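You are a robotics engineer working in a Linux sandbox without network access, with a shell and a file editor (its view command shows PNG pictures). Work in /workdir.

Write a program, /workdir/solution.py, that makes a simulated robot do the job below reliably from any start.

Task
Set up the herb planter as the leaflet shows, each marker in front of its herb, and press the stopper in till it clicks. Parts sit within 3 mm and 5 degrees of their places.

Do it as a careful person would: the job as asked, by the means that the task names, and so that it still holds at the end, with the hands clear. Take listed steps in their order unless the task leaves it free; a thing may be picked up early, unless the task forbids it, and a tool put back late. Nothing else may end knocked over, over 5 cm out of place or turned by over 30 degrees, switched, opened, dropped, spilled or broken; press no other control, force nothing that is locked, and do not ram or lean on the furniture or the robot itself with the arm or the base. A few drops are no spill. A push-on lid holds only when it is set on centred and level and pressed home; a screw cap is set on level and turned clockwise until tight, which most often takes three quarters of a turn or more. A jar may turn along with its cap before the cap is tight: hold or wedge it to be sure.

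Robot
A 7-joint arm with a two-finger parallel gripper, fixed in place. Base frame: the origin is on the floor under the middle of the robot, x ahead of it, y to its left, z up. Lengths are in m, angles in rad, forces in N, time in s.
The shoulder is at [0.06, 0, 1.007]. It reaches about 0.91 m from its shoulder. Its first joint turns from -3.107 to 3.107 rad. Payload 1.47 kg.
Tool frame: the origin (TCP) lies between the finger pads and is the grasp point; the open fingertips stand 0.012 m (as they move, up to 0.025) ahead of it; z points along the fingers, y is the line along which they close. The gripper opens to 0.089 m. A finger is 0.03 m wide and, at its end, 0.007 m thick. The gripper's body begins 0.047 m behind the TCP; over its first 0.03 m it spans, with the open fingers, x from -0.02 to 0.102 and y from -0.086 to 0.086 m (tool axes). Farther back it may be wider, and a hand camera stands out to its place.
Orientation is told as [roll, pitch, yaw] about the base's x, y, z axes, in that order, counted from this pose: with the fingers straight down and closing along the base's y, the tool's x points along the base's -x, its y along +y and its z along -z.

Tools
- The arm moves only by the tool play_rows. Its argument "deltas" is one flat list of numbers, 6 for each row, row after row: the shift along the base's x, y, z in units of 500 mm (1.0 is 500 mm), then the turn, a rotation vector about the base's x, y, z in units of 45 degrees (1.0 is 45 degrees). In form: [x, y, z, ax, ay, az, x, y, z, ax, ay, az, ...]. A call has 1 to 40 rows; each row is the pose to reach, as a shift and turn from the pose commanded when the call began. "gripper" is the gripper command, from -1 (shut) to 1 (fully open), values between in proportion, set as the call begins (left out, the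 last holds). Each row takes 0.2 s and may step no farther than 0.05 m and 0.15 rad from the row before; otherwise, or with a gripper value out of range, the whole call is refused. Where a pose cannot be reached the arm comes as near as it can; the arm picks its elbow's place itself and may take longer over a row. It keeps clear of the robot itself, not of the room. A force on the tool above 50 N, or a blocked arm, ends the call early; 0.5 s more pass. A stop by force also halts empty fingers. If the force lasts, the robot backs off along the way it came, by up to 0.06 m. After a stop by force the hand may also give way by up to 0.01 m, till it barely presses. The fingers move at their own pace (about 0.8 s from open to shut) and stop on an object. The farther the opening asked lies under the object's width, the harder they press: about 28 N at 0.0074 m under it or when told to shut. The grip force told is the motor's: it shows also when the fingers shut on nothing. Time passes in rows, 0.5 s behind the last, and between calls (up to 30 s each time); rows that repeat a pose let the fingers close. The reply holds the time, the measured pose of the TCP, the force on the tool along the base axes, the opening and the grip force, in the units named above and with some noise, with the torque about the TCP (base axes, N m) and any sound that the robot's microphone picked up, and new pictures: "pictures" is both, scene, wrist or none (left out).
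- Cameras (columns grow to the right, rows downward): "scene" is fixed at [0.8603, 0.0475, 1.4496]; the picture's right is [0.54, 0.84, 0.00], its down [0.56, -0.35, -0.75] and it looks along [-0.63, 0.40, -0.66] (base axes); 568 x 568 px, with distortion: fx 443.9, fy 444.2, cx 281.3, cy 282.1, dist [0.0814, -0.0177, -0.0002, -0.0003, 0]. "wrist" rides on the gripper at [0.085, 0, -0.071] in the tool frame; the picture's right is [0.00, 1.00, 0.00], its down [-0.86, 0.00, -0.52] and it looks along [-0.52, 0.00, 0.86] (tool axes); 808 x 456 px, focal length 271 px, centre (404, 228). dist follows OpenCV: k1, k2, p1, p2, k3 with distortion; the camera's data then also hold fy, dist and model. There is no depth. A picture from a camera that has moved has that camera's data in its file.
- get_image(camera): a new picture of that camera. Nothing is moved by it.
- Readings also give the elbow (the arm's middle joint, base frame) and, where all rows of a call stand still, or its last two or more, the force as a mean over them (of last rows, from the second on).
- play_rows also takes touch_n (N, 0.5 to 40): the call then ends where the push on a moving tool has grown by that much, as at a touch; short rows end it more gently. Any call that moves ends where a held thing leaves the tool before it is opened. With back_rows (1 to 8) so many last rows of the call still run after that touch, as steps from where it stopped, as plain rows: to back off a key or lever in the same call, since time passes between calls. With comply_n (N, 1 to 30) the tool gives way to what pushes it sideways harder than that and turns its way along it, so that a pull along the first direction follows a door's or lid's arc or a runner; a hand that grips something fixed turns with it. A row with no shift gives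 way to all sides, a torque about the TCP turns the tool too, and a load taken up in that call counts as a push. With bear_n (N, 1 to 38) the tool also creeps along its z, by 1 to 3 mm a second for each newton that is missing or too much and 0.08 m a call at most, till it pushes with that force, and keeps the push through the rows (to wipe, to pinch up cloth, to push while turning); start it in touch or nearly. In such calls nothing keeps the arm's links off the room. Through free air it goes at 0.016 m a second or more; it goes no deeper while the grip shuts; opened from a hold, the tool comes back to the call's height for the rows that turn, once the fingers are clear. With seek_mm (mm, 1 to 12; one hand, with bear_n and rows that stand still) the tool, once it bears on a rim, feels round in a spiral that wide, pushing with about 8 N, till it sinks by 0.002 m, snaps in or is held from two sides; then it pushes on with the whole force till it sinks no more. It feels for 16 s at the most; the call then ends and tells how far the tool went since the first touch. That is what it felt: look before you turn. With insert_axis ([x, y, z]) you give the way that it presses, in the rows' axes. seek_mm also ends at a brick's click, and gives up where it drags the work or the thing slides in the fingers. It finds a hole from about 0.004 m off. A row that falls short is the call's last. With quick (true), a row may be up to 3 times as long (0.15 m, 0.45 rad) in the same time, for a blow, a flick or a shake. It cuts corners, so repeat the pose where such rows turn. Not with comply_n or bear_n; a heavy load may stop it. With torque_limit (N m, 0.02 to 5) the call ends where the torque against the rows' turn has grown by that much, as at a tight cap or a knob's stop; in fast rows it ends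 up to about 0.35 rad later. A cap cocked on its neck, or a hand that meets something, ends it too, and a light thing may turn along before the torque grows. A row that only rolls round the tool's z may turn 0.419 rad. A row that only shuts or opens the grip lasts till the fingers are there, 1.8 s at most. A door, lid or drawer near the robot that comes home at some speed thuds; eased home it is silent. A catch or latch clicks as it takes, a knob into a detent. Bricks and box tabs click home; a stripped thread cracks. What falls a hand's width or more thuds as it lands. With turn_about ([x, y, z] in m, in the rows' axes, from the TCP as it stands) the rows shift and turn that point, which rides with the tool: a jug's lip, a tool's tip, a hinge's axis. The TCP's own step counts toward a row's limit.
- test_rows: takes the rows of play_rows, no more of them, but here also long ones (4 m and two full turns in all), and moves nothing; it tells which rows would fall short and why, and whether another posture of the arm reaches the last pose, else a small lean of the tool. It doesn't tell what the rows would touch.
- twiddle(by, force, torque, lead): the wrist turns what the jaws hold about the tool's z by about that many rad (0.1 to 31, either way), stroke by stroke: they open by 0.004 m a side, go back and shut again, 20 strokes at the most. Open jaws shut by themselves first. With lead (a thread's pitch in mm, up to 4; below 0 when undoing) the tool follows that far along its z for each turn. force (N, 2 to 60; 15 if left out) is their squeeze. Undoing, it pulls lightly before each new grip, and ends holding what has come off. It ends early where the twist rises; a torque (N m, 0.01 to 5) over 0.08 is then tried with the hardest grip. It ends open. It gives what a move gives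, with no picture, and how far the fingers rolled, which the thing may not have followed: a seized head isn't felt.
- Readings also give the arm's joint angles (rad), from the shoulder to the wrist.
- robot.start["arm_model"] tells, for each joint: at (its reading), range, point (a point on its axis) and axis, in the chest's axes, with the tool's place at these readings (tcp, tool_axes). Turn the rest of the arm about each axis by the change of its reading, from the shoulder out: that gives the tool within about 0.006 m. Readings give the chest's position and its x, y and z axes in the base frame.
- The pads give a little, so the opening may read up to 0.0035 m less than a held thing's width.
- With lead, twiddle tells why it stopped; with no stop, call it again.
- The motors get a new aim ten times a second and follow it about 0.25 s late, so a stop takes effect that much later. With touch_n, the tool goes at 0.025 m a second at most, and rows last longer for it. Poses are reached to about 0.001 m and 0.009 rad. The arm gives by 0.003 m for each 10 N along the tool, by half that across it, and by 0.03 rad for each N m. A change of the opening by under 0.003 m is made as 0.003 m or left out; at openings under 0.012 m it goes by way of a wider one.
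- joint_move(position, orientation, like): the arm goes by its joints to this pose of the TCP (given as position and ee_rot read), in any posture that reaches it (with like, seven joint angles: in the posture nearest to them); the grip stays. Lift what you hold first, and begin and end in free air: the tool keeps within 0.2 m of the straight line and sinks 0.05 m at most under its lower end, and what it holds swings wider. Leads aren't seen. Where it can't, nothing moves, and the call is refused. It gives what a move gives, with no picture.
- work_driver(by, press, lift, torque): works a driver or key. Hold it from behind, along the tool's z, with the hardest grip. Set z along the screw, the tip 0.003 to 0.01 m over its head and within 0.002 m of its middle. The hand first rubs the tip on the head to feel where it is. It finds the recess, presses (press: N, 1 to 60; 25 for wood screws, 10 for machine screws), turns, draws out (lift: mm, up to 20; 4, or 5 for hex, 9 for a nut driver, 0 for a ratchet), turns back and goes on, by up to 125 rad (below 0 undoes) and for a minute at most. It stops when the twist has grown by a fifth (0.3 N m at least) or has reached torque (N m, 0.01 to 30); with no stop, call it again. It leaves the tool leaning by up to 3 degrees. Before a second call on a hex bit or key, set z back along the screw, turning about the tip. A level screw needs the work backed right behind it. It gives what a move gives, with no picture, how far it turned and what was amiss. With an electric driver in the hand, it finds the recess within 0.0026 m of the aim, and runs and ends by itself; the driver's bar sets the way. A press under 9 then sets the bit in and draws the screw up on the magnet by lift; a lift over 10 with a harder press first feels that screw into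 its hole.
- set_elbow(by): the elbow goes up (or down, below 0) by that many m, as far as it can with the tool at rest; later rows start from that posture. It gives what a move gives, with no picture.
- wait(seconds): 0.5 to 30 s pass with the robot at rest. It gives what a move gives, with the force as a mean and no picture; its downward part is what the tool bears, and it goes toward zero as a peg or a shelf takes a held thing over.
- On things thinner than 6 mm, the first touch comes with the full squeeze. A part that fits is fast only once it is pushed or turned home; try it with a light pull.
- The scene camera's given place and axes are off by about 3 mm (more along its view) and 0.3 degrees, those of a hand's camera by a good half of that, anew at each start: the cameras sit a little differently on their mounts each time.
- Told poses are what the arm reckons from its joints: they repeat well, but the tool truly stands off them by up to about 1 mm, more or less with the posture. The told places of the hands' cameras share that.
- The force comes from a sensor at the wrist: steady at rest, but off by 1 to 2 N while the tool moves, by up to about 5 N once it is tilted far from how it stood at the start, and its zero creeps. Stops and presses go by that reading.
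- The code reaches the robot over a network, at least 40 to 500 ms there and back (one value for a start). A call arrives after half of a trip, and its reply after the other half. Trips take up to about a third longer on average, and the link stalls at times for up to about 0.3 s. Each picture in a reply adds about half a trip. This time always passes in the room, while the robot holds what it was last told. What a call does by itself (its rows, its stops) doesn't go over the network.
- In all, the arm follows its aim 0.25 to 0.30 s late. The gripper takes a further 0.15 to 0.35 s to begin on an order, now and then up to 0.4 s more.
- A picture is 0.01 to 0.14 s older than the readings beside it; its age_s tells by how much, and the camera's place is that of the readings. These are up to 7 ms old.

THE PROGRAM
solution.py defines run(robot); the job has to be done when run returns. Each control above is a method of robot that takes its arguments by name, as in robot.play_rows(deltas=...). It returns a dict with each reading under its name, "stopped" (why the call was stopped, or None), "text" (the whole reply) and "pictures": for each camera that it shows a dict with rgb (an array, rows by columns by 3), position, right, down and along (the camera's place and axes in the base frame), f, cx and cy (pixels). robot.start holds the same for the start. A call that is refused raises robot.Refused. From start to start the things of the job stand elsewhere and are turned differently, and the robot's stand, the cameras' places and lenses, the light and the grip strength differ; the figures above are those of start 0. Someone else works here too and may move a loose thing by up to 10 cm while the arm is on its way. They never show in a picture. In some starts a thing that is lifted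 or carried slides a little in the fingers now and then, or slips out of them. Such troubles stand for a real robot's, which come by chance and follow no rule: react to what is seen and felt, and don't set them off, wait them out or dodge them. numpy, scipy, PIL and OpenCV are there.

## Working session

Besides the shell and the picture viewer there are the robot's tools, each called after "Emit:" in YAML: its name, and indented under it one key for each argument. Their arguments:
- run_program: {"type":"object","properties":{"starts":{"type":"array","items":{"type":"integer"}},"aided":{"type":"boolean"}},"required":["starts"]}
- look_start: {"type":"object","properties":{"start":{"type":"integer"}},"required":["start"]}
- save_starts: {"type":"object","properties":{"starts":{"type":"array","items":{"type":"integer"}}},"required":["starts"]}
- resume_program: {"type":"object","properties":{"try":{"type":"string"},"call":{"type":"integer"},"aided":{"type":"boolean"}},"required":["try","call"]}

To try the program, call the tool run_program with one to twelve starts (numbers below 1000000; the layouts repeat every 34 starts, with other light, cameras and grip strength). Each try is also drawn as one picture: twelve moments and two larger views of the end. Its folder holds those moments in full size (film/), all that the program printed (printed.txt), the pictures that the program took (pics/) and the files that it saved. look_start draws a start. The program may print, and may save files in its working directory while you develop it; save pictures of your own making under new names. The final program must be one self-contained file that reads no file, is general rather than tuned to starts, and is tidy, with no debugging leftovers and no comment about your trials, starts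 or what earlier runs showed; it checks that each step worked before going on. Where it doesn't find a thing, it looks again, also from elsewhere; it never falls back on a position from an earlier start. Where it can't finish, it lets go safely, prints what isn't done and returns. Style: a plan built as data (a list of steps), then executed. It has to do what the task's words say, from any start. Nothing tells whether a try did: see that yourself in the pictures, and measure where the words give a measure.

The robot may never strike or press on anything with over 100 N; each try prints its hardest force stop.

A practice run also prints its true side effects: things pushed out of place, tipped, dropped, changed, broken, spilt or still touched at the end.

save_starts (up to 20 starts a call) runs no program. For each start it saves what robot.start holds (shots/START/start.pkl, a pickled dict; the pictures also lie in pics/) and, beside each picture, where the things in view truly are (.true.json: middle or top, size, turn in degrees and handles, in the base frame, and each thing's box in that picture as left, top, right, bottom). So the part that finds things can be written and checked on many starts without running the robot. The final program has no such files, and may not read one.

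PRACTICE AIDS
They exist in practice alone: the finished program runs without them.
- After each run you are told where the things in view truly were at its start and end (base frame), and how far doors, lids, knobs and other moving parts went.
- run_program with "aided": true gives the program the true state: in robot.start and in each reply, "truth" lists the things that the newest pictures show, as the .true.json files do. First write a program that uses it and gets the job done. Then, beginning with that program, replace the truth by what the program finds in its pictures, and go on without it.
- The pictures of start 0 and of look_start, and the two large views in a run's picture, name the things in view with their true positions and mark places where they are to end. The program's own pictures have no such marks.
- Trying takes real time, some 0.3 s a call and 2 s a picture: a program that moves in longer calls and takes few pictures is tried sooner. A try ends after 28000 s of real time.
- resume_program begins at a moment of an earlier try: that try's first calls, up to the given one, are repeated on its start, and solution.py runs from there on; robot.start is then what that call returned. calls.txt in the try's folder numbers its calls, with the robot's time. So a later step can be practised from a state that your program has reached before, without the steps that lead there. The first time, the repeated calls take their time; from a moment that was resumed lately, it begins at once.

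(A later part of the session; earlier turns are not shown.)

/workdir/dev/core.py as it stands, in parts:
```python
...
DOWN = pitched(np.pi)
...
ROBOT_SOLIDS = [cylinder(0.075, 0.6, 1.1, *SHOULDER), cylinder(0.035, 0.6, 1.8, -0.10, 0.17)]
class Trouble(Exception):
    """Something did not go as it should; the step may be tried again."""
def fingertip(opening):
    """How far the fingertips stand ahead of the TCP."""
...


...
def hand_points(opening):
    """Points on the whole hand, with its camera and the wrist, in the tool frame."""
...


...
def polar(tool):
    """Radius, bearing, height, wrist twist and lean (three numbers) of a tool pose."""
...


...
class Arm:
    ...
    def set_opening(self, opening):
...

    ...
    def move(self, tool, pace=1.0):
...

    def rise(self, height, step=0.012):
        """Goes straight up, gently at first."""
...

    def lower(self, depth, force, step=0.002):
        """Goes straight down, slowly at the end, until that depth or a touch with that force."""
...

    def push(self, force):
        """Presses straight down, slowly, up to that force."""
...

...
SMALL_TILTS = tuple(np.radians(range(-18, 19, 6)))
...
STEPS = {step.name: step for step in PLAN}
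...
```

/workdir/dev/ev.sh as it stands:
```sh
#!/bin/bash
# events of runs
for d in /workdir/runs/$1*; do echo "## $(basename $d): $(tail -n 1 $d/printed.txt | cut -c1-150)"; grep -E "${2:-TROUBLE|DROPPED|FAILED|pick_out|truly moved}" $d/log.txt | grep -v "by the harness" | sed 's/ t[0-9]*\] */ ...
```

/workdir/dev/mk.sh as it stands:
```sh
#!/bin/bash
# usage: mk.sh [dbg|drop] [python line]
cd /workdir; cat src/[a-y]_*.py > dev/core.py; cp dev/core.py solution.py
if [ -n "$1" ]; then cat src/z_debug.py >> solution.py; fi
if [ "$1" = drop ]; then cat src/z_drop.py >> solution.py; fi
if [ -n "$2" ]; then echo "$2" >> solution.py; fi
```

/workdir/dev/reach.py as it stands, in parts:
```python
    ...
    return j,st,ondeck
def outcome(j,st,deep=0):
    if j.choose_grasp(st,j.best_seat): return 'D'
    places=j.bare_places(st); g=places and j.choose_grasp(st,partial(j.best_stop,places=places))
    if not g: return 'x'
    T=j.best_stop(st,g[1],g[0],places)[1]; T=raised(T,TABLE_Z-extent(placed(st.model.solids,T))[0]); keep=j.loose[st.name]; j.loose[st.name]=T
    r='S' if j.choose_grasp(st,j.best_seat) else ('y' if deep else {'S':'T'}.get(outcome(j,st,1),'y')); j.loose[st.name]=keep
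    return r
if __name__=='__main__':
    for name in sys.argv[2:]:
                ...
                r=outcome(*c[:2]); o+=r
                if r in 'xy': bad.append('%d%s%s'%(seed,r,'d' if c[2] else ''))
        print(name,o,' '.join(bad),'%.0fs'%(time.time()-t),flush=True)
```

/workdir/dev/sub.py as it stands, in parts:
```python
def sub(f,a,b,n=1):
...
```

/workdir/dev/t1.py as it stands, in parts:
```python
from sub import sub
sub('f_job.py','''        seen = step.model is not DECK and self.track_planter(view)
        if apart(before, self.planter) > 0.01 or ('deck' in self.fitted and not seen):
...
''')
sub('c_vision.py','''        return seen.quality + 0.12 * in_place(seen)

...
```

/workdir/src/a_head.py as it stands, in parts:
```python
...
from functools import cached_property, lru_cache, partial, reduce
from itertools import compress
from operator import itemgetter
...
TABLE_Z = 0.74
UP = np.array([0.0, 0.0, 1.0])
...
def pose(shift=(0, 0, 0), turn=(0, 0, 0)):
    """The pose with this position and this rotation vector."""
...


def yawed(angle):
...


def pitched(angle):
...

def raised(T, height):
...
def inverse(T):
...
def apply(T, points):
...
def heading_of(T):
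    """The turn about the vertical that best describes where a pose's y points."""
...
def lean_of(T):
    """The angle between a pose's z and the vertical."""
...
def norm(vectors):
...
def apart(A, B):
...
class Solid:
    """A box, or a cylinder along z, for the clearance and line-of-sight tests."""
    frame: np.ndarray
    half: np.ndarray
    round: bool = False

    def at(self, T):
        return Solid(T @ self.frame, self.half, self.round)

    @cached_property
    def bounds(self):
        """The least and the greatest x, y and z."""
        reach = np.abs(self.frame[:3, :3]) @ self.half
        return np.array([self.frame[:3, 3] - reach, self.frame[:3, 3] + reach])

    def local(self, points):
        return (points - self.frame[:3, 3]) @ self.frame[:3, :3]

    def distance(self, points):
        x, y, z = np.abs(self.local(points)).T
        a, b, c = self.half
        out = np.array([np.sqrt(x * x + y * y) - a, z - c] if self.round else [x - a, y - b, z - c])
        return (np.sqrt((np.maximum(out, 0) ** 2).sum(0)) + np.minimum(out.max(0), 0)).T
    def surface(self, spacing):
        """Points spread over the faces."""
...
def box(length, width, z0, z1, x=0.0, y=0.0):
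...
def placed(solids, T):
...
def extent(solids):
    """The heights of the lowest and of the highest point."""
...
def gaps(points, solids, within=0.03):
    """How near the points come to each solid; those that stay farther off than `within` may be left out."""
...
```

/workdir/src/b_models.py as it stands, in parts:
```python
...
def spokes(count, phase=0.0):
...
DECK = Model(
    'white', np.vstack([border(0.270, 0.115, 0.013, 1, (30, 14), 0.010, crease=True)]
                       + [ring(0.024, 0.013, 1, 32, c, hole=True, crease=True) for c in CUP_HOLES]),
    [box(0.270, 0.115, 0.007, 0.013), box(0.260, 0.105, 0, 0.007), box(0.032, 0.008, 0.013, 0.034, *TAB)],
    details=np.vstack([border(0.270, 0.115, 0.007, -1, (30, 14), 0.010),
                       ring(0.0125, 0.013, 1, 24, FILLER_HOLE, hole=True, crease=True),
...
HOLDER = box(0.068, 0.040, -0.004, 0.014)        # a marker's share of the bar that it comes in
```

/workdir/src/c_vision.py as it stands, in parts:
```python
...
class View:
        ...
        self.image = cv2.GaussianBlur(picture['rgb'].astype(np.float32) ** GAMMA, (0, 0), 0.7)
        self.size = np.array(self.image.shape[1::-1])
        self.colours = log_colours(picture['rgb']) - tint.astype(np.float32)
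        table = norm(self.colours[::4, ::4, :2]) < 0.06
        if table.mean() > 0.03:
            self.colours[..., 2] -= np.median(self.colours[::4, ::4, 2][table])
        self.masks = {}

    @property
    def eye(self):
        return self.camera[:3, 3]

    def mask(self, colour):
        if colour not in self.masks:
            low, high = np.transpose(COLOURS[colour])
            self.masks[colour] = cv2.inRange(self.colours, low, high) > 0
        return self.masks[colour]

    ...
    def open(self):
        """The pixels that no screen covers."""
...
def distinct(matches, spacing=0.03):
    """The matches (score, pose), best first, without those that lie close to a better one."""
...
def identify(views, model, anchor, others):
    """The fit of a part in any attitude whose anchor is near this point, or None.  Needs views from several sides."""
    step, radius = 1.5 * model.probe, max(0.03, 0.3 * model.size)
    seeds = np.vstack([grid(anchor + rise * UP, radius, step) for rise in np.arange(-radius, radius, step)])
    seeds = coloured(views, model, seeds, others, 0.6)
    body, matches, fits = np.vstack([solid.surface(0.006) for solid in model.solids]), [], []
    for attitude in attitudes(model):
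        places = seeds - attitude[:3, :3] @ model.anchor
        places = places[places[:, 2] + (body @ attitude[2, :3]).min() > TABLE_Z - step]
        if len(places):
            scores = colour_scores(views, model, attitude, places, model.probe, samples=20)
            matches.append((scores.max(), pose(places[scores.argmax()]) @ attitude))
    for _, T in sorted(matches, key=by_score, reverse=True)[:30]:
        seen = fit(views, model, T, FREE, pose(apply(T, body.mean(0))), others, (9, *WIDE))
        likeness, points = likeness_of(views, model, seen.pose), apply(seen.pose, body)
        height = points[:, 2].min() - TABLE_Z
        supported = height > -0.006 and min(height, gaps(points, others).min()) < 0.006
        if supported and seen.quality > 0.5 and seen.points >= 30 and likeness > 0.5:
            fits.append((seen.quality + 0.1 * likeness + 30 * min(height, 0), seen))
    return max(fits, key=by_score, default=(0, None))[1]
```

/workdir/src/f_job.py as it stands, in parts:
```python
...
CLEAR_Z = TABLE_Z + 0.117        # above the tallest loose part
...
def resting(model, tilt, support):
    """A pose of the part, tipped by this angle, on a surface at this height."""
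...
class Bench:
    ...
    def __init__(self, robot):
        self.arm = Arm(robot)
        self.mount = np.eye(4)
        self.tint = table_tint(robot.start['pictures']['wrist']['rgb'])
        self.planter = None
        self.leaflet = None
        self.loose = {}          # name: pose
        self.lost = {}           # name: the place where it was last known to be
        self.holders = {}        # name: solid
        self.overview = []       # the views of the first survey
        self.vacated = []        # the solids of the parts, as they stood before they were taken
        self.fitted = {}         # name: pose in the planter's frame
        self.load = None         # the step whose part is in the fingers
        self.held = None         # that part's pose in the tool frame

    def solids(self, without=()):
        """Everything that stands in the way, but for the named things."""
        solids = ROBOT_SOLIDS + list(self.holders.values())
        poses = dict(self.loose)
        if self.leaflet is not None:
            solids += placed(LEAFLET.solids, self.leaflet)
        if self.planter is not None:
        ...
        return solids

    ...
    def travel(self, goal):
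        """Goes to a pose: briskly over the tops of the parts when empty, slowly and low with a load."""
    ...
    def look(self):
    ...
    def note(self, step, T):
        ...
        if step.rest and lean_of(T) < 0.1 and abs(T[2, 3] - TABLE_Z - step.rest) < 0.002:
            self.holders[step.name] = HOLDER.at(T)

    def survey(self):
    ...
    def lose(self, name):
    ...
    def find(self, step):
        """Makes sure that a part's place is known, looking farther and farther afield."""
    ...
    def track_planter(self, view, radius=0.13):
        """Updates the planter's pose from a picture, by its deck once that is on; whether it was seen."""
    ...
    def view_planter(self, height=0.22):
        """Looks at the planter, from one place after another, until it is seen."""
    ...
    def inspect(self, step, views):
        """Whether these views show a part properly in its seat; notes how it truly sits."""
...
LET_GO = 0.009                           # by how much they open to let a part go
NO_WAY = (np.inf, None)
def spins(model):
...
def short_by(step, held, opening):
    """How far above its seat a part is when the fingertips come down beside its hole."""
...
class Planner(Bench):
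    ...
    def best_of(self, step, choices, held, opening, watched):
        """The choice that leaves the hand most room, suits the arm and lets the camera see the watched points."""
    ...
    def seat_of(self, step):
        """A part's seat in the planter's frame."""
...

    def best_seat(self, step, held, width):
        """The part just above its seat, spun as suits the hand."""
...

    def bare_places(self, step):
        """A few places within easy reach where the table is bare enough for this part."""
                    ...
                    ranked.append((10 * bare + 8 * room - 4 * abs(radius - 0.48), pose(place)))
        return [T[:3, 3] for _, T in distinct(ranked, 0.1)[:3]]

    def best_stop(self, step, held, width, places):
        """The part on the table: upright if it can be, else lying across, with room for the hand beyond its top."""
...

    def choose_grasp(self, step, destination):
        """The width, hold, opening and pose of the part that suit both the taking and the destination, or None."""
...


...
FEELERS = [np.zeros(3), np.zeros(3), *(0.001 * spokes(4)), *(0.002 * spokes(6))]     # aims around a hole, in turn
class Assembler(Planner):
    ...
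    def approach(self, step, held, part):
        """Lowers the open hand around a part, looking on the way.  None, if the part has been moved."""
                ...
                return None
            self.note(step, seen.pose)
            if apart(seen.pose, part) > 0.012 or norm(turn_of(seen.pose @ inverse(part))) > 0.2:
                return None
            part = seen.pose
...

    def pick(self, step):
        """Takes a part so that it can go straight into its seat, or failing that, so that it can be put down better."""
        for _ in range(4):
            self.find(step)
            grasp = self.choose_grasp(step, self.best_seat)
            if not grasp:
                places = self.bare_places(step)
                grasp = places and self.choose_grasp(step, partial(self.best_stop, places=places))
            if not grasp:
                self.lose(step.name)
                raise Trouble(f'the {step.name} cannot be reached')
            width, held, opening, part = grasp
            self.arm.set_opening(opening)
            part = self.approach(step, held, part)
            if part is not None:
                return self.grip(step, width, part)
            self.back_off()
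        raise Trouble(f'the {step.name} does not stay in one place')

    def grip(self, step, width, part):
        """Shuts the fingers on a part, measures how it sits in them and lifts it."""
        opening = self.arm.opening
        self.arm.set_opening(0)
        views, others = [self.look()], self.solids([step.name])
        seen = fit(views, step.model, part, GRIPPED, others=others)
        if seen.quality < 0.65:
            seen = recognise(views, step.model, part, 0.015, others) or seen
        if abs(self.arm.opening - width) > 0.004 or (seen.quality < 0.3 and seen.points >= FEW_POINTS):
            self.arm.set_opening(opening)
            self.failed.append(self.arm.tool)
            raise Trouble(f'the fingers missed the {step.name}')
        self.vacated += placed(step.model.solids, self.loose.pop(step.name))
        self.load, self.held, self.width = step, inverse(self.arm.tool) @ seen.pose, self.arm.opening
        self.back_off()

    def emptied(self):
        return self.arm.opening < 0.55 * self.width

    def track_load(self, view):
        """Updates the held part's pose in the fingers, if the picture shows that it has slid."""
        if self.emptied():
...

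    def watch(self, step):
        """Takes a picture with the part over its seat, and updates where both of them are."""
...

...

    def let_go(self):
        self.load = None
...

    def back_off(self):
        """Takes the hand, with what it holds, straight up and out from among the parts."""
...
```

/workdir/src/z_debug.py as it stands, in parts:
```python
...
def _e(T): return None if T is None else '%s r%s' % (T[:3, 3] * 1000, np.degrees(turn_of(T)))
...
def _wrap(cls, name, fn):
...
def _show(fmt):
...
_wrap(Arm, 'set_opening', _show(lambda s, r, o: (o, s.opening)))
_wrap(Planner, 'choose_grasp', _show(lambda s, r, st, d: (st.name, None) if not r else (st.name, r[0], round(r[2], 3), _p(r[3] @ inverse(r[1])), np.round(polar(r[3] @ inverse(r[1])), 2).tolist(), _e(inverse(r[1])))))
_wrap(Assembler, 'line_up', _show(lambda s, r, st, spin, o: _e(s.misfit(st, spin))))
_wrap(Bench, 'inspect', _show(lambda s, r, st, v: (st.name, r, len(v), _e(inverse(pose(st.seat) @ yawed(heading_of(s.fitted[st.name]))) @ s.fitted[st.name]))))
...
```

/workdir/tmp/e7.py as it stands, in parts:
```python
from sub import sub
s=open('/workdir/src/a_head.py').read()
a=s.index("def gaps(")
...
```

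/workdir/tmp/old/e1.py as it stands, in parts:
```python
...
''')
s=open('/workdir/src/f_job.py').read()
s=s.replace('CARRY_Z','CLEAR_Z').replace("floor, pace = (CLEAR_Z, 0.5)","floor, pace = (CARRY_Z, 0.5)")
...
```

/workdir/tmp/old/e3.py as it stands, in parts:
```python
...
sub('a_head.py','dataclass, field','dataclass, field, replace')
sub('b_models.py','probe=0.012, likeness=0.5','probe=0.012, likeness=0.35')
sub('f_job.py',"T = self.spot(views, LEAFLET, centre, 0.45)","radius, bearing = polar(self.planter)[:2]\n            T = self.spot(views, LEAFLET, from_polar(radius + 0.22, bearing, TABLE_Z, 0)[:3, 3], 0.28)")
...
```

```bash
cd /workdir; cp -r src src_v5; cat > tmp/e.py <<'EOF'
from sub import sub
sub('f_job.py','''        self.holders = {}        # name: solid
''','''        self.homes = {}          # name: a marker's pose in the holder that it came in
''')
sub('f_job.py','''        solids = ROBOT_SOLIDS + list(self.holders.values())
''','''        solids = ROBOT_SOLIDS + [HOLDER.at(T) for T in self.homes.values()]
''')
sub('f_job.py','''            self.holders[step.name] = HOLDER.at(T)
''','''            self.homes[step.name] = T
''')
s=open('/workdir/src/f_job.py').read()
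a=s.index('    def best_seat'); b=s.index('    def bare_places')
s=s[:a]+'''    def best_entry(self, step, held, width, seat, watched):
        """The part just above a seat in a hole, spun as suits the hand."""
        short = short_by(step, held, width)
        choices = [(0, raised(seat, short + 0.002) @ spin) for spin in spins(step.model) if short < step.depth - 0.003]
        return self.best_of(step, choices, held, width + LET_GO, watched)

    def best_seat(self, step, held, width):
        watched = apply(self.planter, DECK.outline[::5, :3] + (0, 0, 0.060))
        return self.best_entry(step, held, width, self.planter @ self.seat_of(step), watched)

'''+s[b:]
a=s.index('    def best_stop'); b=s.index('    def choose_grasp')
s=s[:a]+'''    def best_stand(self, step, held, width, places):
        """The part upright: on one of these places or, if it cannot stand, in its holder."""
        if step.name in self.homes:
            return self.best_entry(step, held, width, self.homes[step.name], self.homes[step.name][None, :3, 3])
        choices = [(0, pose(place, turn * UP)) for place in places for turn in np.arange(12) * np.pi / 6]
        return self.best_of(step, [] if step.rest else choices, held, width + LET_GO, places)

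    def best_bed(self, step, held, width, places):
        """The part lying across the arm's line on one of these places, with room for the hand beyond its top."""
        choices, solids = [], self.solids([step.name])
        for place, turn in product(places, (-0.4, 0, np.pi, np.pi + 0.4) if step.model is not DECK else ()):
            T = pose(place, (polar(pose(place))[1] + turn) * UP) @ resting(step.model, np.pi / 2, 0)
            room = gaps(apply(T, [(0, 0, 0.08), (0, 0.03, 0.13)]), solids, 0.07).min()
            choices += [(600 * gap - 100 * (room - 0.07), raised(T, gap) @ spin)
                        for spin in spins(step.model) for gap in (0, 0.005)]
        return self.best_of(step, choices, held, width + LET_GO, places)

    def stops(self, step):
        """The ways to put a part down for another grip, the better one first."""
        places = self.bare_places(step)
        for way in (self.best_stand, self.best_bed):
            yield partial(way, places=places)

    def best_touch(self, step, point, tilts=SMALL_TILTS):
        """The tool's pose with the tips of its shut fingers on this point of a part."""
        best = NO_WAY
        for tilt in tilts:
            tips = inverse(pitched(tilt) @ DOWN @ pose((0.015 * np.sign(tilt), 0, -fingertip(0))))
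            choices = [(5 * abs(tilt), pose(point, turn * UP)) for turn in np.arange(24) * np.pi / 12]
            cost, T = self.best_of(step, choices, tips, 0, point[None])
            best = (cost, T @ inverse(tips)) if cost < best[0] else best
        if best is NO_WAY:
            raise Trouble(f'the {step.name} cannot be reached')
        return best[1]

    def best_shift(self, step, points, lengths):
        """The level shift of these points of a part and of the hand that gains the part most room."""
        solids, middle = self.solids([step.name]), apply(self.loose[step.name], step.model.anchor) + 0.02 * UP
        top, allowed = box(0.25, 0.10, 0, 0.2).at(self.planter), min(gaps(points, solids).min(), 0.002) - 0.001

        def crowding(shift):
            way = np.vstack([points + share * shift for share in (0.25, 0.5, 0.75, 1)])
            off_the_deck = top.distance(middle) < 0 < top.distance(middle + shift)
            if off_the_deck or gaps(way, solids).min() < allowed:
                return np.inf
            return (np.maximum(0.1 - gaps(middle[None] + shift, solids, 0.1), 0) ** 3).sum()

        return min([np.zeros(3)] + [way * length for way in spokes(16) for length in lengths], key=crowding)

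'''+s[b:]
a=s.index('    def pick(self'); b=s.index('    def grip(self')
s=s[:a]+'''    def pick(self, step):
        """Takes a part so that it can go straight into its seat or, failing that, so that it can be put down better."""
        for _ in range(5):
            self.find(step)
            destinations = chain([self.best_seat], self.stops(step))
            grasp = next(filter(None, (self.choose_grasp(step, way) for way in destinations)), None)
            if grasp:
                width, held, opening, part = grasp
                self.arm.set_opening(opening)
                part = self.approach(step, held, part)
                if part is not None:
                    return self.grip(step, width, part)
            else:
                self.drag(step)
            self.back_off()
        raise Trouble(f'the {step.name} cannot be got hold of')

    def touch(self, tool, force):
        """Sets the tips of the shut fingers down at this pose."""
        self.arm.set_opening(0)
        self.travel(raised(tool, 0.04))
        self.arm.lower(0.045, force)

    def drag(self, step):
        """Drags a part that is hemmed in to where it has more room; one that may roll, only a little way."""
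        part, model = self.loose[step.name], step.model
        rolls = not model.symmetry and lean_of(part) > 1
        outline = apply(part, model.outline[:, :3])
        try:
            if step.name in self.lost:       # else it has not yet been seen from close by
                tool = self.best_touch(step, np.r_[outline.mean(0)[:2], outline[:, 2].max()],
                                       (0,) if rolls else SMALL_TILTS)
                points = np.vstack([apply(part, model.points), apply(tool, hand_points(0.0))])
                shift = self.best_shift(step, points, (0.014,) if rolls else (0.02, 0.04, 0.07))
                self.touch(tool, 3 if rolls else 5)
                self.arm.move(pose(shift) @ self.arm.tool, 0.15)
        finally:
            self.lose(step.name)

'''+s[b:]
s=s.replace('''        self.vacated += placed(step.model.solids, self.loose.pop(step.name))
''','''        self.note(step, seen.pose)
        self.vacated += placed(step.model.solids, self.loose.pop(step.name))
''')
a=s.index('    def watch(self'); b=s.index('    def let_go(self')
s=s[:a]+'''    def watch_seat(self, step, spin):
        """Takes a picture with the part over its seat, updates where both of them are, and gives the seat's pose."""
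        before, view = self.planter, self.look()
        self.track_load(view)
        if 'deck' in self.fitted and (not self.track_planter(view) or apart(before, self.planter) > 0.01):
            self.failed.append(self.arm.tool)
            self.back_off()
            self.view_planter()
            raise Trouble('the planter is not where it was')
        if step.host:
            self.inspect(STEPS[step.host], [view])
        return self.planter @ self.seat_of(step) @ spin

    def watch_holder(self, step, spin):
        self.track_load(self.look())
        return self.homes[step.name] @ spin

    def misfit(self, seat):
        """The held part's pose, counted from this seat."""
        return inverse(seat) @ self.arm.tool @ self.held

    def line_up(self, step, watch, seat, offset):
        """Brings the held part to an offset from its seat, by what the pictures show; gives the seat's last pose."""
        points = step.model.outline[:, :3]
        for _ in range(4):
            self.arm.move(seat @ pose(offset) @ inverse(self.held), 0.5)
            seat = watch()
            errors = apply(self.misfit(seat), points) - points - offset
            if norm(errors[:, :2]).max() < max(0.55 * step.play, 0.0008):
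                break
        return seat

    def insert(self, step, watch):
        """Lowers the held part into its hole, feeling around if it stands on the rim; whether it went in."""
        hover, seat = max(step.depth + 0.004, step.hover), watch()
        for aim in FEELERS:
            seat = self.line_up(step, watch, seat, aim + hover * UP)
            short = short_by(step, self.held, self.arm.opening)
            self.arm.lower(self.misfit(seat)[2, 3] - short + 0.002, 5)
            height = self.misfit(seat)[2, 3]
            if height < short + (0.0035 if step.snaps else 0.0025):
                return True
            self.arm.rise(max(hover - height, 0.003))
        self.failed.append(self.arm.tool)
        self.back_off()
        return False

    def carry_over(self, goal):
        self.travel(raised(goal, CLEAR_Z - extent(placed(self.load.model.solids, goal))[0]) @ inverse(self.held))

    def place(self, step):
        """Puts the held part in its seat."""
        if 'deck' not in self.fitted:        # from close by, too little of the bare planter shows
            self.view_planter(0.19)
        goal = self.best_seat(step, self.held, self.arm.opening)[1]
        if goal is not None:
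            spin = yawed(heading_of(inverse(self.planter) @ goal))
            self.carry_over(goal)
        if goal is None or not self.insert(step, partial(self.watch_seat, step, spin)):
            self.set_down()
            raise Trouble(f'the {step.name} needs another grip')
        if step.snaps and short_by(step, self.held, self.arm.opening) == 0:
            self.arm.push(28)
        self.fitted[step.name] = self.seat_of(step) @ spin
        self.let_go()

    def press(self, step):
        """Presses a seated part home with the tips of the shut fingers."""
        top = apply(self.planter @ self.fitted[step.name], extent(step.model.solids)[1] * UP)
        self.touch(self.best_touch(step, top), 4)
        self.arm.push(36)
        self.back_off()

    def set_down(self):
        """Puts the held part on a bare place of the table, or back in its holder."""
        step = self.load
        goals = (way(step, self.held, self.arm.opening)[1] for way in self.stops(step))
        goal = next((T for T in goals if T is not None), None)
        if goal is None:
            raise Trouble(f'there is no place to put the {step.name} down')
        self.carry_over(goal)
        upright = lean_of(goal) < 0.1
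        if upright and step.rest:
            spin = yawed(heading_of(inverse(self.homes[step.name]) @ goal))
            if not self.insert(step, partial(self.watch_holder, step, spin)):
                raise Trouble(f'the {step.name} does not go into its holder')
            goal = self.homes[step.name]
        else:
            self.track_load(self.look())
            self.arm.move(raised(goal, 0.03) @ inverse(self.held), 0.5)
            self.arm.lower(0.038, 3)
        self.note(step, goal)
        self.let_go()
        if not upright:                      # it may roll or tip
            self.lose(step.name)

'''+s[b:]
s=s.replace('''        return [T[:3, 3] for _, T in distinct(ranked, 0.1)[:3]]
''','''        return np.reshape([T[:3, 3] for _, T in distinct(ranked, 0.1)[:3]], (-1, 3))
''')
open('/workdir/src/f_job.py','w').write(s)
sub('a_head.py','from itertools import compress','from itertools import chain, compress, product')
sub('b_models.py','''    @property
    def size(self):''','''    @cached_property
    def points(self):
        return np.vstack([solid.surface(0.006) for solid in self.solids])

    @property
    def size(self):''')
sub('c_vision.py','''    body, matches, fits = np.vstack([solid.surface(0.006) for solid in model.solids]), [], []
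''','''    body, matches, fits = model.points, [], []
''')
sub('z_debug.py','''_wrap(Assembler, 'line_up', _show(lambda s, r, st, spin, o: _e(s.misfit(st, spin))))''','''_wrap(Assembler, 'line_up', _show(lambda s, r, *a: _e(s.misfit(r))))
_wrap(Planner, 'best_shift', _show(lambda s, r, *a: r * 1000))''')
sub('z_debug.py','''(st.name, None) if not r else (st.name, r[0],''','''(st.name, None) if not r else (st.name, getattr(d, 'func', d).__name__, r[0],''')
EOF
dev/py tmp/e.py; dev/mk.sh; python3 - <<'EOF'
s=open('/workdir/dev/reach.py').read()
a=s.index('def outcome'); b=s.index("if __name__")
s=s[:a]+'''def outcome(j,st):
    o=''
    for _ in range(5):
        if j.choose_grasp(st,j.best_seat): return o+'D'
        for way,c in zip(j.stops(st),'UL'):
            g=j.choose_grasp(st,way)
            if g: break
        if g:
            T=way(st,g[1],g[0])[1]; j.loose[st.name]=j.homes[st.name] if c=='U' and st.rest else raised(T,TABLE_Z-extent(placed(st.model.solids,T))[0]); o+=c
            if o.endswith('LLL'): break
        else:
            part,model=j.loose[st.name],st.model; rolls=not model.symmetry and lean_of(part)>1; outline=apply(part,model.outline[:,:3])
            try: tool=j.best_touch(st,np.r_[outline.mean(0)[:2],outline[:,2].max()],(0,) if rolls else SMALL_TILTS)
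            except Trouble: return o+'!x'
            sh=j.best_shift(st,np.vstack([apply(part,model.points),apply(tool,hand_points(0.0))]),(0.014,) if rolls else (0.02,0.04,0.07))
            if norm(sh)==0: return o+'0x'
            j.loose[st.name]=pose(sh*(0.5 if rolls else 1))@part; o+='>'
    return o+'x'
'''+s[b:]
s=s.replace("o+=r\n","o+=r+('(%d%s)'%(seed,'d'*c[2]) if 'x' in r else '')+' '\n").replace("if r in 'xy'","if 0")
open('/workdir/dev/reach.py','w').write(s)
EOF
(timeout 570 dev/py dev/reach.py "range(34)" float "rosemary marker" "filler neck" > tmp/o1.txt 2>&1 & timeout 570 dev/py dev/reach.py "range(68)" "basil marker" "thyme marker"  > tmp/o2.txt 2>&1; wait); cat tmp/o1.txt tmp/o2.txt
```

```text
float >>>>>x(0) LD D LD D >>D D >>D D D D D D LD >>LD LD LD D LD 0x(19) D D D D D >LD D D >>D >D D >>>D D D   93s
Traceback (most recent call last):
  File "/workdir/dev/reach.py", line 47, in <module>
    r=outcome(*c[:2]); o+=r+('(%d%s)'%(seed,'d'*c[2]) if 'x' in r else '')+' '
                                            ~~~^~~~~
TypeError: can't multiply sequence by non-int of type 'numpy.bool'
Traceback (most recent call last):
  File "/workdir/dev/reach.py", line 47, in <module>
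    r=outcome(*c[:2]); o+=r+('(%d%s)'%(seed,'d'*c[2]) if 'x' in r else '')+' '
                                            ~~~^~~~~
TypeError: can't multiply sequence by non-int of type 'numpy.bool'
```

```bash
cd /workdir; sed -i "s/'d'\*c\[2\]/'d'*int(c[2])/" dev/reach.py; (timeout 570 dev/py dev/reach.py "range(34)" "rosemary marker" "filler neck" > tmp/o1.txt 2>&1 & timeout 570 dev/py dev/reach.py "range(34,68)" "basil marker" "thyme marker"  > tmp/o2.txt 2>&1; wait); cat tmp/o1.txt tmp/o2.txt
```

```text
rosemary marker >D LUD D LD >D LD UD >>0x(7d) D >LD LD UD >>!x(12) >D D D UD LD >LD D >LD LD LD D UD >D >D D >>LD >LUD LUD >D D LD   183s
filler neck LD D D LD D LD D LD LD LD LD LD D !x(13) D UD LD D UD D LD D D D D D LD D UD LD D D >>LD UD   171s
basil marker LD UD D >>LD >D LD UD >LD D D D >LD LD D D D UD D >LD D D UD D >LD D D D LD D UD >UD D UD LD   124s
thyme marker >LD >D LD LD >UD LD D LD D D >D >D >!x(46) D LD D UD D >LD LD LD UD >LD D D D LD LD >>D >D UD D LD LD   140s
```

```bash
cd /workdir; dev/mk.sh drop "_DROP.update(p=1.0, only=['marker','stopper'], attempts=8)"; python3 -c "import solution" ; rm -f log.txt states.pkl
```

```text
(no output)
```

Emit:
run_program:
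  starts: [205,236,220,213]
  aided: true

```text
start 205: the program ran to its end; ended at 5888 s after 1589 calls; force stops 0; side effects: none; picture: runs/026_start205/film.png
truly, at the start (base frame, m): green herb planter middle [0.485, -0.08, 0.772], turned -90.0 degrees; water level float middle [0.395, -0.295, 0.784], turned -71.0 degrees; planter deck middle [0.319, -0.115, 0.757], turned 104.0 degrees; planting cup middle [0.688, 0.208, 0.766], turned -62.0 degrees; rosemary seedling middle [0.29, 0.128, 0.791], turned -107.0 degrees; rosemary marker middle [0.421, -0.363, 0.762], turned 8.0 degrees; planting cup middle [0.383, 0.16, 0.766], turned -22.0 degrees; purple basil seedling middle [0.62, 0.065, 0.791], turned -7.0 degrees; basil marker middle [0.29, -0.382, 0.762], turned 8.0 degrees; planting cup middle [0.518, 0.137, 0.766], turned -54.0 degrees; golden thyme seedling middle [0.339, 0.245, 0.791], turned 11.0 degrees; thyme marker middle [0.356, -0.373, 0.762], turned 8.0 degrees; filler neck middle [0.522, -0.489, 0.752], turned 104.0 degrees; filler stopper middle [0.449, -0.3, 0.749], turned 43.0 degrees
truly, at the end (base frame, m): green herb planter middle [0.485, -0.08, 0.772], turned -90.0 degrees; water level float middle [0.515, -0.186, 0.789], turned -12.0 degrees; planter deck middle [0.486, -0.081, 0.815], turned -90.0 degrees; planting cup middle [0.497, 0.015, 0.797], turned 106.0 degrees; rosemary seedling middle [0.498, 0.015, 0.826], turned -17.0 degrees; rosemary marker middle [0.322, -0.26, 0.758], turned -144.0 degrees; planting cup middle [0.498, -0.056, 0.797], turned 144.0 degrees; purple basil seedling middle [0.498, -0.056, 0.826], turned -140.0 degrees; basil marker middle [0.455, 0.272, 0.743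], turned -148.0 degrees; planting cup middle [0.499, -0.127, 0.797], turned 82.0 degrees; golden thyme seedling middle [0.499, -0.126, 0.826], turned -34.0 degrees; thyme marker middle [0.445, -0.125, 0.815], turned -90.0 degrees; filler neck middle [0.462, -0.188, 0.813], turned 179.0 degrees; filler stopper middle [0.462, -0.188, 0.83], turned -5.0 degrees; leaflet middle [0.797, -0.094, 0.873], turned -84.0 degrees; marker holder middle [0.356, -0.373, 0.749], turned -82.0 degrees
[c884 p282] FAILED rosemary marker
[c1443 p449] FAILED basil marker
Not done: rosemary marker, basil marker

start 236: the program ran to its end; ended at 972 s after 365 calls; force stops 0; side effects: none; picture: runs/026_start236/film.png
truly, at the start (base frame, m): green herb planter middle [0.511, -0.021, 0.772], turned -88.0 degrees; water level float middle [0.332, -0.208, 0.784], turned -87.0 degrees; planter deck middle [0.37, -0.01, 0.757], turned -88.0 degrees; planting cup middle [0.4, 0.259, 0.766], turned 65.0 degrees; rosemary seedling middle [0.526, 0.183, 0.791], turned -51.0 degrees; rosemary marker middle [0.532, -0.259, 0.762], turned 9.0 degrees; planting cup middle [0.53, 0.294, 0.766], turned 8.0 degrees; purple basil seedling middle [0.391, 0.361, 0.791], turned -12.0 degrees; basil marker middle [0.401, -0.28, 0.762], turned 9.0 degrees; planting cup middle [0.644, 0.023, 0.766], turned -80.0 degrees; golden thyme seedling middle [0.614, 0.248, 0.791], turned 126.0 degrees; thyme marker middle [0.466, -0.27, 0.762], turned 9.0 degrees; filler neck middle [0.654, -0.123, 0.752], turned 71.0 degrees; filler stopper middle [0.543, -0.196, 0.749], turned -89.0 degrees; leaflet middle [0.856, 0.088, 0.873], turned -94.0 degrees; marker holder middle [0.466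, -0.27, 0.749], turned -81.0 degrees
truly, at the end (base frame, m): green herb planter middle [0.511, -0.021, 0.772], turned -88.0 degrees; water level float middle [0.543, -0.126, 0.789], turned -14.0 degrees; planter deck middle [0.511, -0.022, 0.815], turned -88.0 degrees; planting cup middle [0.523, 0.004, 0.797], turned -97.0 degrees; rosemary seedling middle [0.521, 0.074, 0.826], turned 115.0 degrees; rosemary marker middle [0.468, 0.072, 0.815], turned 93.0 degrees; planting cup middle [0.521, 0.073, 0.797], turned -81.0 degrees; purple basil seedling middle [0.523, 0.004, 0.826], turned 170.0 degrees; basil marker middle [0.471, 0.002, 0.815], turned 92.0 degrees; planting cup middle [0.524, -0.066, 0.797], turned -93.0 degrees; golden thyme seedling middle [0.524, -0.067, 0.826], turned 95.0 degrees; thyme marker middle [0.473, -0.067, 0.815], turned 92.0 degrees; filler neck middle [0.49, -0.128, 0.813], turned 25.0 degrees; filler stopper middle [0.49, -0.128, 0.83], turned -73.0 degrees; marker holder middle [0.466, -0.27, 0.749], turned -81.0 degrees; leaflet middle [0.856, 0.088, 0.873], turned -94.0 degrees
The herb planter is set up.

start 220: the program ran to its end; ended at 1803 s after 632 calls; force stops 0; side effects: none; picture: runs/026_start220/film.png
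truly, at the start (base frame, m): green herb planter middle [0.51, -0.356, 0.772], turned 41.0 degrees; water level float middle [0.237, -0.373, 0.784], turned -129.0 degrees; planter deck middle [0.362, -0.241, 0.757], turned -124.0 degrees; planting cup middle [0.62, 0.038, 0.766], turned -22.0 degrees; rosemary seedling middle [0.754, -0.021, 0.791], turned 91.0 degrees; rosemary marker middle [0.224, -0.499, 0.762], turned -56.0 degrees; planting cup middle [0.693, -0.122, 0.766], turned 125.0 degrees; purple basil seedling middle [0.816, -0.315, 0.791], turned -135.0 degrees; basil marker middle [0.15, -0.39, 0.762], turned -56.0 degrees; planting cup middle [0.862, -0.205, 0.766], turned -42.0 degrees; golden thyme seedling middle [0.467, -0.078, 0.791], turned 168.0 degrees; thyme marker middle [0.187, -0.445, 0.762], turned -56.0 degrees; filler neck middle [0.182, -0.602, 0.752], turned -73.0 degrees; filler stopper middle [0.37, -0.507, 0.749], turned -149.0 degrees; marker holder middle [0.187, -0.445, 0.749], turned -146.0 degrees
truly, at the end (base frame, m): green herb planter middle [0.51, -0.356, 0.772], turned 41.0 degrees; water level float middle [0.569, -0.262, 0.789], turned 73.0 degrees; planter deck middle [0.511, -0.355, 0.815], turned 42.0 degrees; planting cup middle [0.483, -0.362, 0.797], turned -27.0 degrees; rosemary seedling middle [0.432, -0.409, 0.826], turned -30.0 degrees; rosemary marker middle [0.466, -0.448, 0.815], turned -138.0 degrees; planting cup middle [0.432, -0.409, 0.797], turned 91.0 degrees; purple basil seedling middle [0.484, -0.362, 0.826], turned -170.0 degrees; basil marker middle [0.518, -0.402, 0.815], turned -139.0 degrees; planting cup middle [0.536, -0.316, 0.797], turned 164.0 degrees; golden thyme seedling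 middle [0.537, -0.316, 0.826], turned -61.0 degrees; thyme marker middle [0.571, -0.356, 0.815], turned -139.0 degrees; filler neck middle [0.606, -0.303, 0.813], turned 148.0 degrees; leaflet middle [0.671, -0.54, 0.873], turned -129.0 degrees; marker holder middle [0.188, -0.445, 0.749], turned -146.0 degrees
[c624 p201] FAILED stopper
Not done: stopper

start 213: the program ran to its end; ended at 1308 s after 506 calls; force stops 0; side effects: none; picture: runs/026_start213/film.png
truly, at the start (base frame, m): green herb planter middle [0.435, 0.497, 0.772], turned -27.0 degrees; water level float middle [0.452, 0.305, 0.784], turned -39.0 degrees; planter deck middle [0.283, 0.385, 0.757], turned -38.0 degrees; planting cup middle [0.302, 0.676, 0.766], turned 15.0 degrees; rosemary seedling middle [0.134, 0.654, 0.791], turned -151.0 degrees; rosemary marker middle [0.616, 0.257, 0.762], turned 41.0 degrees; planting cup middle [0.02, 0.681, 0.766], turned 160.0 degrees; purple basil seedling middle [0.094, 0.596, 0.791], turned -161.0 degrees; basil marker middle [0.517, 0.169, 0.762], turned 41.0 degrees; planting cup middle [0.193, 0.756, 0.766], turned 43.0 degrees; golden thyme seedling middle [0.172, 0.574, 0.791], turned 126.0 degrees; thyme marker middle [0.567, 0.213, 0.762], turned 41.0 degrees; filler neck middle [0.625, 0.174, 0.752], turned -112.0 degrees; filler stopper middle [0.511, 0.3, 0.749], turned -46.0 degrees; marker holder middle [0.567, 0.213, 0.749], turned -49.0 degrees
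truly, at the end (base frame, m): green herb planter middle [0.435, 0.497, 0.772], turned -27.0 degrees; planter deck middle [0.435, 0.497, 0.815], turned -27.0 degrees; planting cup middle [0.418, 0.52, 0.797], turned -57.0 degrees; rosemary seedling middle [0.356, 0.55, 0.826], turned -88.0 degrees; rosemary marker middle [0.332, 0.504, 0.815], turned -27.0 degrees; planting cup middle [0.48, 0.487, 0.797], turned -77.0 degrees; purple basil seedling middle [0.418, 0.519, 0.826], turned -158.0 degrees; basil marker middle [0.395, 0.472, 0.815], turned -27.0 degrees; planting cup middle [0.355, 0.55, 0.797], turned 76.0 degrees; golden thyme seedling middle [0.481, 0.487, 0.826], turned -112.0 degrees; thyme marker middle [0.457, 0.441, 0.815], turned 154.0 degrees; filler neck middle [0.519, 0.427, 0.813], turned -63.0 degrees; filler stopper middle [0.519, 0.427, 0.83], turned -81.0 degrees; marker holder middle [0.566, 0.213, 0.749], turned -48.0 degrees
The herb planter is set up.
```

```bash
cd /workdir; W=190 dev/ev.sh 026_start205 "TROUBLE|DROPPED|FAILED|pick_out|best_shift|choose_grasp \('[a-z]* marker', '|unwind" | awk '/DROPPED/{on=1} on' | head -48
```

```text
[c209 p69] DROPPED rosemary marker at [ 395.8 -174.3 825.2] h38.6 l0.3 planter frame [ 93.8 -91.4 126.6]
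[c225 p75] pick_out ('rosemary marker', True, '[ 312.1 -271.7 775.5] h-143.7 l0.1') 53.1s
[c225 p75] best_shift [ 7.7 18.5 0. ] 0.1s
[c242 p79] unwind (([-0.87, -0.06, -0.08, 1.76, -0.0, 1.44, -2.0], 1.303), '[ 327.7 -375. 1090. ] h-119.7 l0.2') 2.0s
[c247 p81] pick_out ('rosemary marker', True, '[ 312.5 -271.3 776.6] h-143.9 l0.6') 49.2s
[c247 p81] best_shift [ 7.7 18.5 0. ] 0.1s
[c266 p87] pick_out ('rosemary marker', True, '[ 312.3 -271.7 776.1] h36.1 l0.9') 58.0s
[c266 p87] best_shift [ 7.7 18.5 0. ] 0.1s
[c285 p93] pick_out ('rosemary marker', True, '[ 312.4 -271.8 776.4] h-144.3 l0.9') 56.6s
[c285 p93] best_shift [ 7.7 18.5 0. ] 0.1s
[c304 p99] pick_out ('rosemary marker', True, '[ 312.3 -272.1 775.9] h-143.9 l1.0') 50.9s
[c304 p99] best_shift [ 7.7 18.5 0. ] 0.1s
[c309 p99] TROUBLE the rosemary marker cannot be got hold of ['persist', 'complete', 'pick']
[c324 p105] pick_out ('rosemary marker', True, '[ 312.4 -271.7 776. ] h36.1 l1.1') 45.5s
[c324 p105] best_shift [ 7.7 18.5 0. ] 0.1s
[c331 p105] unwind (([-0.78, -0.06, 0.0, 1.76, 0.0, 1.45, 2.0], 1.303), '[ 389.5 -321.8 1089.5] h21.1 l0.2') 1.8s
[c345 p111] pick_out ('rosemary marker', True, '[ 312.6 -271.7 775.7] h-143.9 l1.1') 49.3s
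[c345 p111] best_shift [ 7.7 18.5 0. ] 0.1s
[c361 p115] unwind (([-0.85, -0.06, -0.07, 1.75, -0.0, 1.45, -1.99], 1.303), '[ 337. -367.6 1089.1] h-118.7 l0.2') 1.8s
[c366 p117] pick_out ('rosemary marker', True, '[ 312.6 -271.9 775.8] h-144.0 l0.2') 49.2s
[c366 p117] best_shift [ 7.7 18.5 0. ] 0.1s
[c386 p123] pick_out ('rosemary marker', True, '[ 313. -271.7 776.3] h-144.3 l1.0') 46.8s
[c386 p123] best_shift [ 7.7 18.5 0. ] 0.1s
[c393 p123] unwind (([-0.78, -0.06, 0.02, 1.75, -0.0, 1.45, 2.0], 1.302), '[ 391.2 -320.2 1089.4] h21.3 l0.3') 2.0s
[c407 p129] pick_out ('rosemary marker', True, '[ 313.2 -271.1 775.9] h-143.5 l1.0') 47.3s
[c407 p129] best_shift [ 7.7 18.5 0. ] 0.1s
[c412 p129] TROUBLE the rosemary marker cannot be got hold of ['persist', 'complete', 'pick']
[c427 p135] pick_out ('rosemary marker', True, '[ 313.1 -270.8 775.9] h-143.8 l0.4') 47.8s
[c427 p135] best_shift [ 7.7 18.5 0. ] 0.1s
[c443 p139] unwind (([-0.91, -0.06, -0.04, 1.76, -0.01, 1.44, -2.0], 1.303), '[ 328.9 -373.7 1090. ] h-119.8 l0.3') 1.8s
[c448 p141] pick_out ('rosemary marker', True, '[ 313.4 -270.2 776.1] h36.1 l0.9') 54.0s
[c448 p141] best_shift [ 7.7 18.5 0. ] 0.1s
[c467 p147] pick_out ('rosemary marker', True, '[ 313.4 -270. 776.6] h-144.1 l0.9') 50.4s
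[c467 p147] best_shift [ 7.7 18.5 0. ] 0.1s
[c486 p153] pick_out ('rosemary marker', True, '[ 313.3 -269.5 776. ] h-144.3 l1.0') 45.6s
[c486 p153] best_shift [ 7.7 18.5 0. ] 0.1s
[c505 p159] pick_out ('rosemary marker', True, '[ 313.7 -269.5 776.1] h-144.5 l0.9') 52.9s
[c505 p159] best_shift [ 7.7 18.5 0. ] 0.1s
[c510 p159] TROUBLE the rosemary marker cannot be got hold of ['persist', 'complete', 'pick']
[c525 p165] pick_out ('rosemary marker', True, '[ 313.3 -269.6 776.6] h35.8 l0.4') 50.0s
[c525 p165] best_shift [ 7.7 18.5 0. ] 0.1s
[c544 p171] pick_out ('rosemary marker', True, '[ 313.7 -269.7 776. ] h-144.4 l0.9') 63.1s
[c544 p171] best_shift [ 7.7 18.5 0. ] 0.1s
[c563 p177] pick_out ('rosemary marker', True, '[ 313.8 -269.2 776.3] h35.8 l0.9') 52.0s
[c563 p177] best_shift [ 7.7 18.5 0. ] 0.1s
[c582 p183] pick_out ('rosemary marker', True, '[ 313.8 -269.1 776.1] h-144.0 l0.2') 42.6s
[c582 p183] best_shift [14.1 14.1 0. ] 0.1s
[c602 p189] pick_out ('rosemary marker', True, '[ 314.8 -268.5 776.4] h-144.4 l0.8') 54.9s
```

```bash
cd /workdir; for r in 236 220 213; do W=170 dev/ev.sh 026_start$r "TROUBLE|DROPPED|FAILED|pick_out|best_shift|choose_grasp \('([a-z]* marker|stopper)', '" | awk '/DROPPED/{on=1} on' | sed "s/\[0\.[0-9]*, -\?0.*//" | head -30; echo; done
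```

```text
[c202 p66] DROPPED rosemary marker at [468.9 72.4 857.9] h91.0 l0.2 planter frame [-95.2 -41.6 162.3]
[c205 p67] choose_grasp ('basil marker', 'best_seat', 0.04, 0.06, '[ 399.2 -279.6 787.6] h97.5 l6.0', 
[c219 p70] DROPPED basil marker at [471.2 2. 879.2] h90.9 l0.2 planter frame [-24.8 -40.8 182.9]
[c229 p74] TROUBLE the basil marker is not in its seat ['run', 'persist', 'complete']
[c246 p80] pick_out ('basil marker', True, '[468.7 -6.3 811. ] h86.0 l0.0') 62.2s
[c246 p80] choose_grasp ('basil marker', 'best_seat', 0.04, 0.06, '[468.7 -6.3 853.2] h176.0 l0.0', 
[c262 p85] choose_grasp ('thyme marker', 'best_seat', 0.04, 0.06, '[ 466.9 -269.6 786.2] h101.2 l0.0', 
[c276 p88] DROPPED thyme marker at [ 438.3 -191.8 824.5] h45.8 l0.5 planter frame [168.6 -76.4 127.6]
[c291 p94] pick_out ('thyme marker', True, '[ 435.9 -216.9 739.5] h-146.7 l0.0') 49.4s
[c291 p94] choose_grasp ('thyme marker', 'best_seat', 0.04, 0.06, '[ 435.9 -216.9 781.7] h123.3 l0.0', 
[c331 p107] choose_grasp ('stopper', 'best_seat', 0.032, 0.052, '[ 543.8 -196.5 774.3] h90.0 l6.0', 
[c345 p110] DROPPED stopper at [ 488.4 -128.9 856.4] h106.0 l0.1 planter frame [107.8 -24. 151.5]

[c204 p65] DROPPED rosemary marker at [ 434.5 -485.2 841.3] h23.3 l0.3 planter frame [-145. -48.1 146. ]
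[c219 p71] pick_out ('rosemary marker', True, '[ 450.6 -496.9 742.8] h127.8 l88.3') 58.4s
[c219 p71] choose_grasp ('rosemary marker', 'best_stand', 0.04, 0.06, '[ 428.6 -523.6 769.8] h-129.8 l40.3', 
[c240 p76] TROUBLE the rosemary marker needs another grip ['persist', 'complete', 'place']
[c241 p76] choose_grasp ('rosemary marker', 'best_seat', 0.04, 0.06, '[ 223.6 -500.9 787.6] h34.3 l6.0', [0.53, -1.26, 0.79, 1.29, 0.0, -0.1, -0.0], '[-0. -1.3 43.6] r[-1
[c260 p82] choose_grasp ('basil marker', 'best_seat', 0.04, 0.06, '[ 153.8 -389. 788.8] h-138.8 l12.0', [0.4, -1.33, 0.79, -2.05, 0.0, -0.21, 0.0], '[-0. -2.5 44.8] r[-12
[c279 p88] choose_grasp ('thyme marker', 'best_seat', 0.04, 0.06, '[ 189.4 -445.1 786.2] h-146.3 l0.0', [0.46, -1.29, 0.79, -1.88, 0.0, -0.0, 0.0], '[-0. -0. 42.2] r[-127
[c292 p91] DROPPED thyme marker at [ 188. -445.4 767.2] h124.6 l0.0 planter frame [-301.2 148. 69. ]
[c309 p97] pick_out ('thyme marker', True, '[ 187.4 -446. 743.6] h124.7 l0.0') 75.9s
[c309 p97] choose_grasp ('thyme marker', 'best_seat', 0.04, 0.06, '[ 187.4 -446. 785.8] h-145.3 l0.0', [0.46, -1.29, 0.79, -1.9, 0.0, -0.0, 0.0], '[-0. -0. 42.2] r[-127.3
[c323 p100] DROPPED thyme marker at [ 371.2 -486.8 819.1] h89.5 l0.3 planter frame [-191.3 -4.9 120.6]
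[c339 p106] pick_out ('thyme marker', True, '[ 352.2 -468.5 742.9] h56.1 l89.0') 60.2s
[c339 p106] best_shift [-64.7 26.8 0. ] 0.2s
[c358 p112] pick_out ('thyme marker', True, '[ 343.1 -464.8 742.7] h-97.8 l88.9') 59.5s
[c358 p112] best_shift [-64.7 26.8 0. ] 0.2s
[c379 p118] pick_out ('thyme marker', True, '[ 332.4 -460.3 743.4] h-117.3 l88.9') 58.7s
[c379 p118] best_shift [-64.7 26.8 0. ] 0.2s
[c398 p124] pick_out ('thyme marker', True, '[ 318.8 -455.6 743.1] h42.9 l89.8') 50.5s
[c398 p124] choose_grasp ('thyme marker', 'best_bed', 0.04, 0.06, '[ 341. -461.4 765.4] h-15.0 l0.3', [0.54, -1.02, 0.77, 2.38, -0.0, -0.0, 0.0], '[ -0. -22.2 23. ] r[-69
[c417 p128] TROUBLE the thyme marker needs another grip ['persist', 'complete', 'place']
[c431 p134] pick_out ('thyme marker', True, '[539.6 -20.3 743.1] h-20.7 l89.3') 48.7s
[c431 p134] choose_grasp ('thyme marker', 'best_stand', 0.04, 0.06, '[522.4 -56.5 766.6] h-115.4 l59.3', 
[c471 p144] TROUBLE the thyme marker needs another grip ['persist', 'complete', 'place']
[c474 p144] choose_grasp ('thyme marker', 'best_seat', 0.04, 0.06, '[ 187.8 -445.9 785.8] h-145.5 l0.0', [0.46, -1.29, 0.79, -1.89, -0.0, -0.0, 0.0], '[-0. -0. 42.2] r[-1
[c516 p156] choose_grasp ('stopper', 'best_seat', 0.032, 0.052, '[ 368.1 -510.5 774.3] h15.0 l6.0', [0.6, -1.03, 0.77, 1.85, -0.0, -0.1, -0.0], '[-1.3 0. 34.3] r[ 0. 174.
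[c531 p159] DROPPED stopper at [ 418.7 -505.4 837.9] h95.0 l0.1 planter frame [-169.4 -51.5 131.7]
[c546 p165] pick_out ('stopper', True, '[ 527.4 -538.8 758.2] h31.5 l2.0') 18.5s
[c546 p165] TROUBLE the stopper cannot be reached ['pick', 'drag', 'best_touch']
[c559 p171] pick_out ('stopper', True, '[ 527.2 -538.8 758.1] h179.4 l2.9') 17.1s
[c559 p171] TROUBLE the stopper cannot be reached ['pick', 'drag', 'best_touch']

[c201 p66] DROPPED rosemary marker at [415.5 446.8 878.1] h121.9 l0.1 planter frame [ 6.1 -52.5 180.8]
[c217 p72] pick_out ('rosemary marker', True, '[431.5 427.7 743.3] h129.5 l89.8') 47.0s
[c217 p72] choose_grasp ('rosemary marker', 'best_stand', 0.04, 0.06, '[399. 403.4 766.2] h-143.2 l60.2', 
[c239 p77] TROUBLE the rosemary marker needs another grip ['persist', 'complete', 'place']
[c240 p77] choose_grasp ('rosemary marker', 'best_seat', 0.04, 0.06, '[616.1 255.1 787.6] h-48.6 l6.0', 
[c260 p83] choose_grasp ('basil marker', 'best_seat', 0.04, 0.06, '[514.9 169.7 787.6] h135.0 l6.0', 
[c274 p86] DROPPED basil marker at [498.1 213.6 785.8] h59.3 l0.2 planter frame [ 184.9 -221.3 89.7]
[c290 p92] pick_out ('basil marker', True, '[507.9 188. 743.3] h-117.7 l89.2') 52.6s
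[c290 p92] choose_grasp ('basil marker', 'best_seat', 0.04, 0.06, '[485.4 213.5 770.2] h-48.3 l35.2', 
[c311 p98] choose_grasp ('thyme marker', 'best_seat', 0.04, 0.06, '[563.6 213.8 786.2] h131.2 l0.0', 
[c327 p101] DROPPED thyme marker at [460.2 430.9 878.9] h149.1 l0.2 planter frame [ 53. -44.6 181.3]
[c336 p105] TROUBLE the thyme marker is not in its seat ['run', 'persist', 'complete']
[c350 p111] pick_out ('thyme marker', True, '[529. 381.3 743.2] h155.9 l89.7') 58.2s
[c350 p111] choose_grasp ('thyme marker', 'best_seat', 0.04, 0.06, '[535.6 345.6 767.7] h-79.7 l53.7', 
[c393 p124] choose_grasp ('stopper', 'best_seat', 0.032, 0.052, '[511.5 298.9 774.3] h105.0 l6.0', 
[c407 p127] DROPPED stopper at [548.6 390.9 848.2] h149.3 l0.3 planter frame [150.8 -40.6 142.5]
[c423 p133] pick_out ('stopper', True, '[519.1 289.5 758.2] h131.4 l0.8') 16.7s
[c423 p133] choose_grasp ('stopper', 'best_bed', 0.032, 0.052, '[508.8 290.2 768.1] h176.4 l53.2', 
[c443 p137] TROUBLE the stopper needs another grip ['persist', 'complete', 'place']
[c457 p143] pick_out ('stopper', True, '[ 72.2 539.3 756.3] h159.2 l89.8') 18.8s
[c457 p143] choose_grasp ('stopper', 'best_stand', 0.032, 0.052, '[100.3 525.9 769.6] h-23.3 l60.3', [0.53, 1.49, 0.77, -1.24, 0.08, 1.05, 0.05], '[-13.4 0. 31.1] r[ 0. 1
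[c474 p147] TROUBLE the stopper needs another grip ['persist', 'complete', 'place']
[c475 p147] choose_grasp ('stopper', 'best_seat', 0.032, 0.052, '[ 71.3 541.2 774.3] h-75.0 l6.0', [0.54, 1.55, 0.77, -0.28, -0.0, -0.1, 0.0], '[-1.3 0. 34.3] r[ 0. 174. 
```

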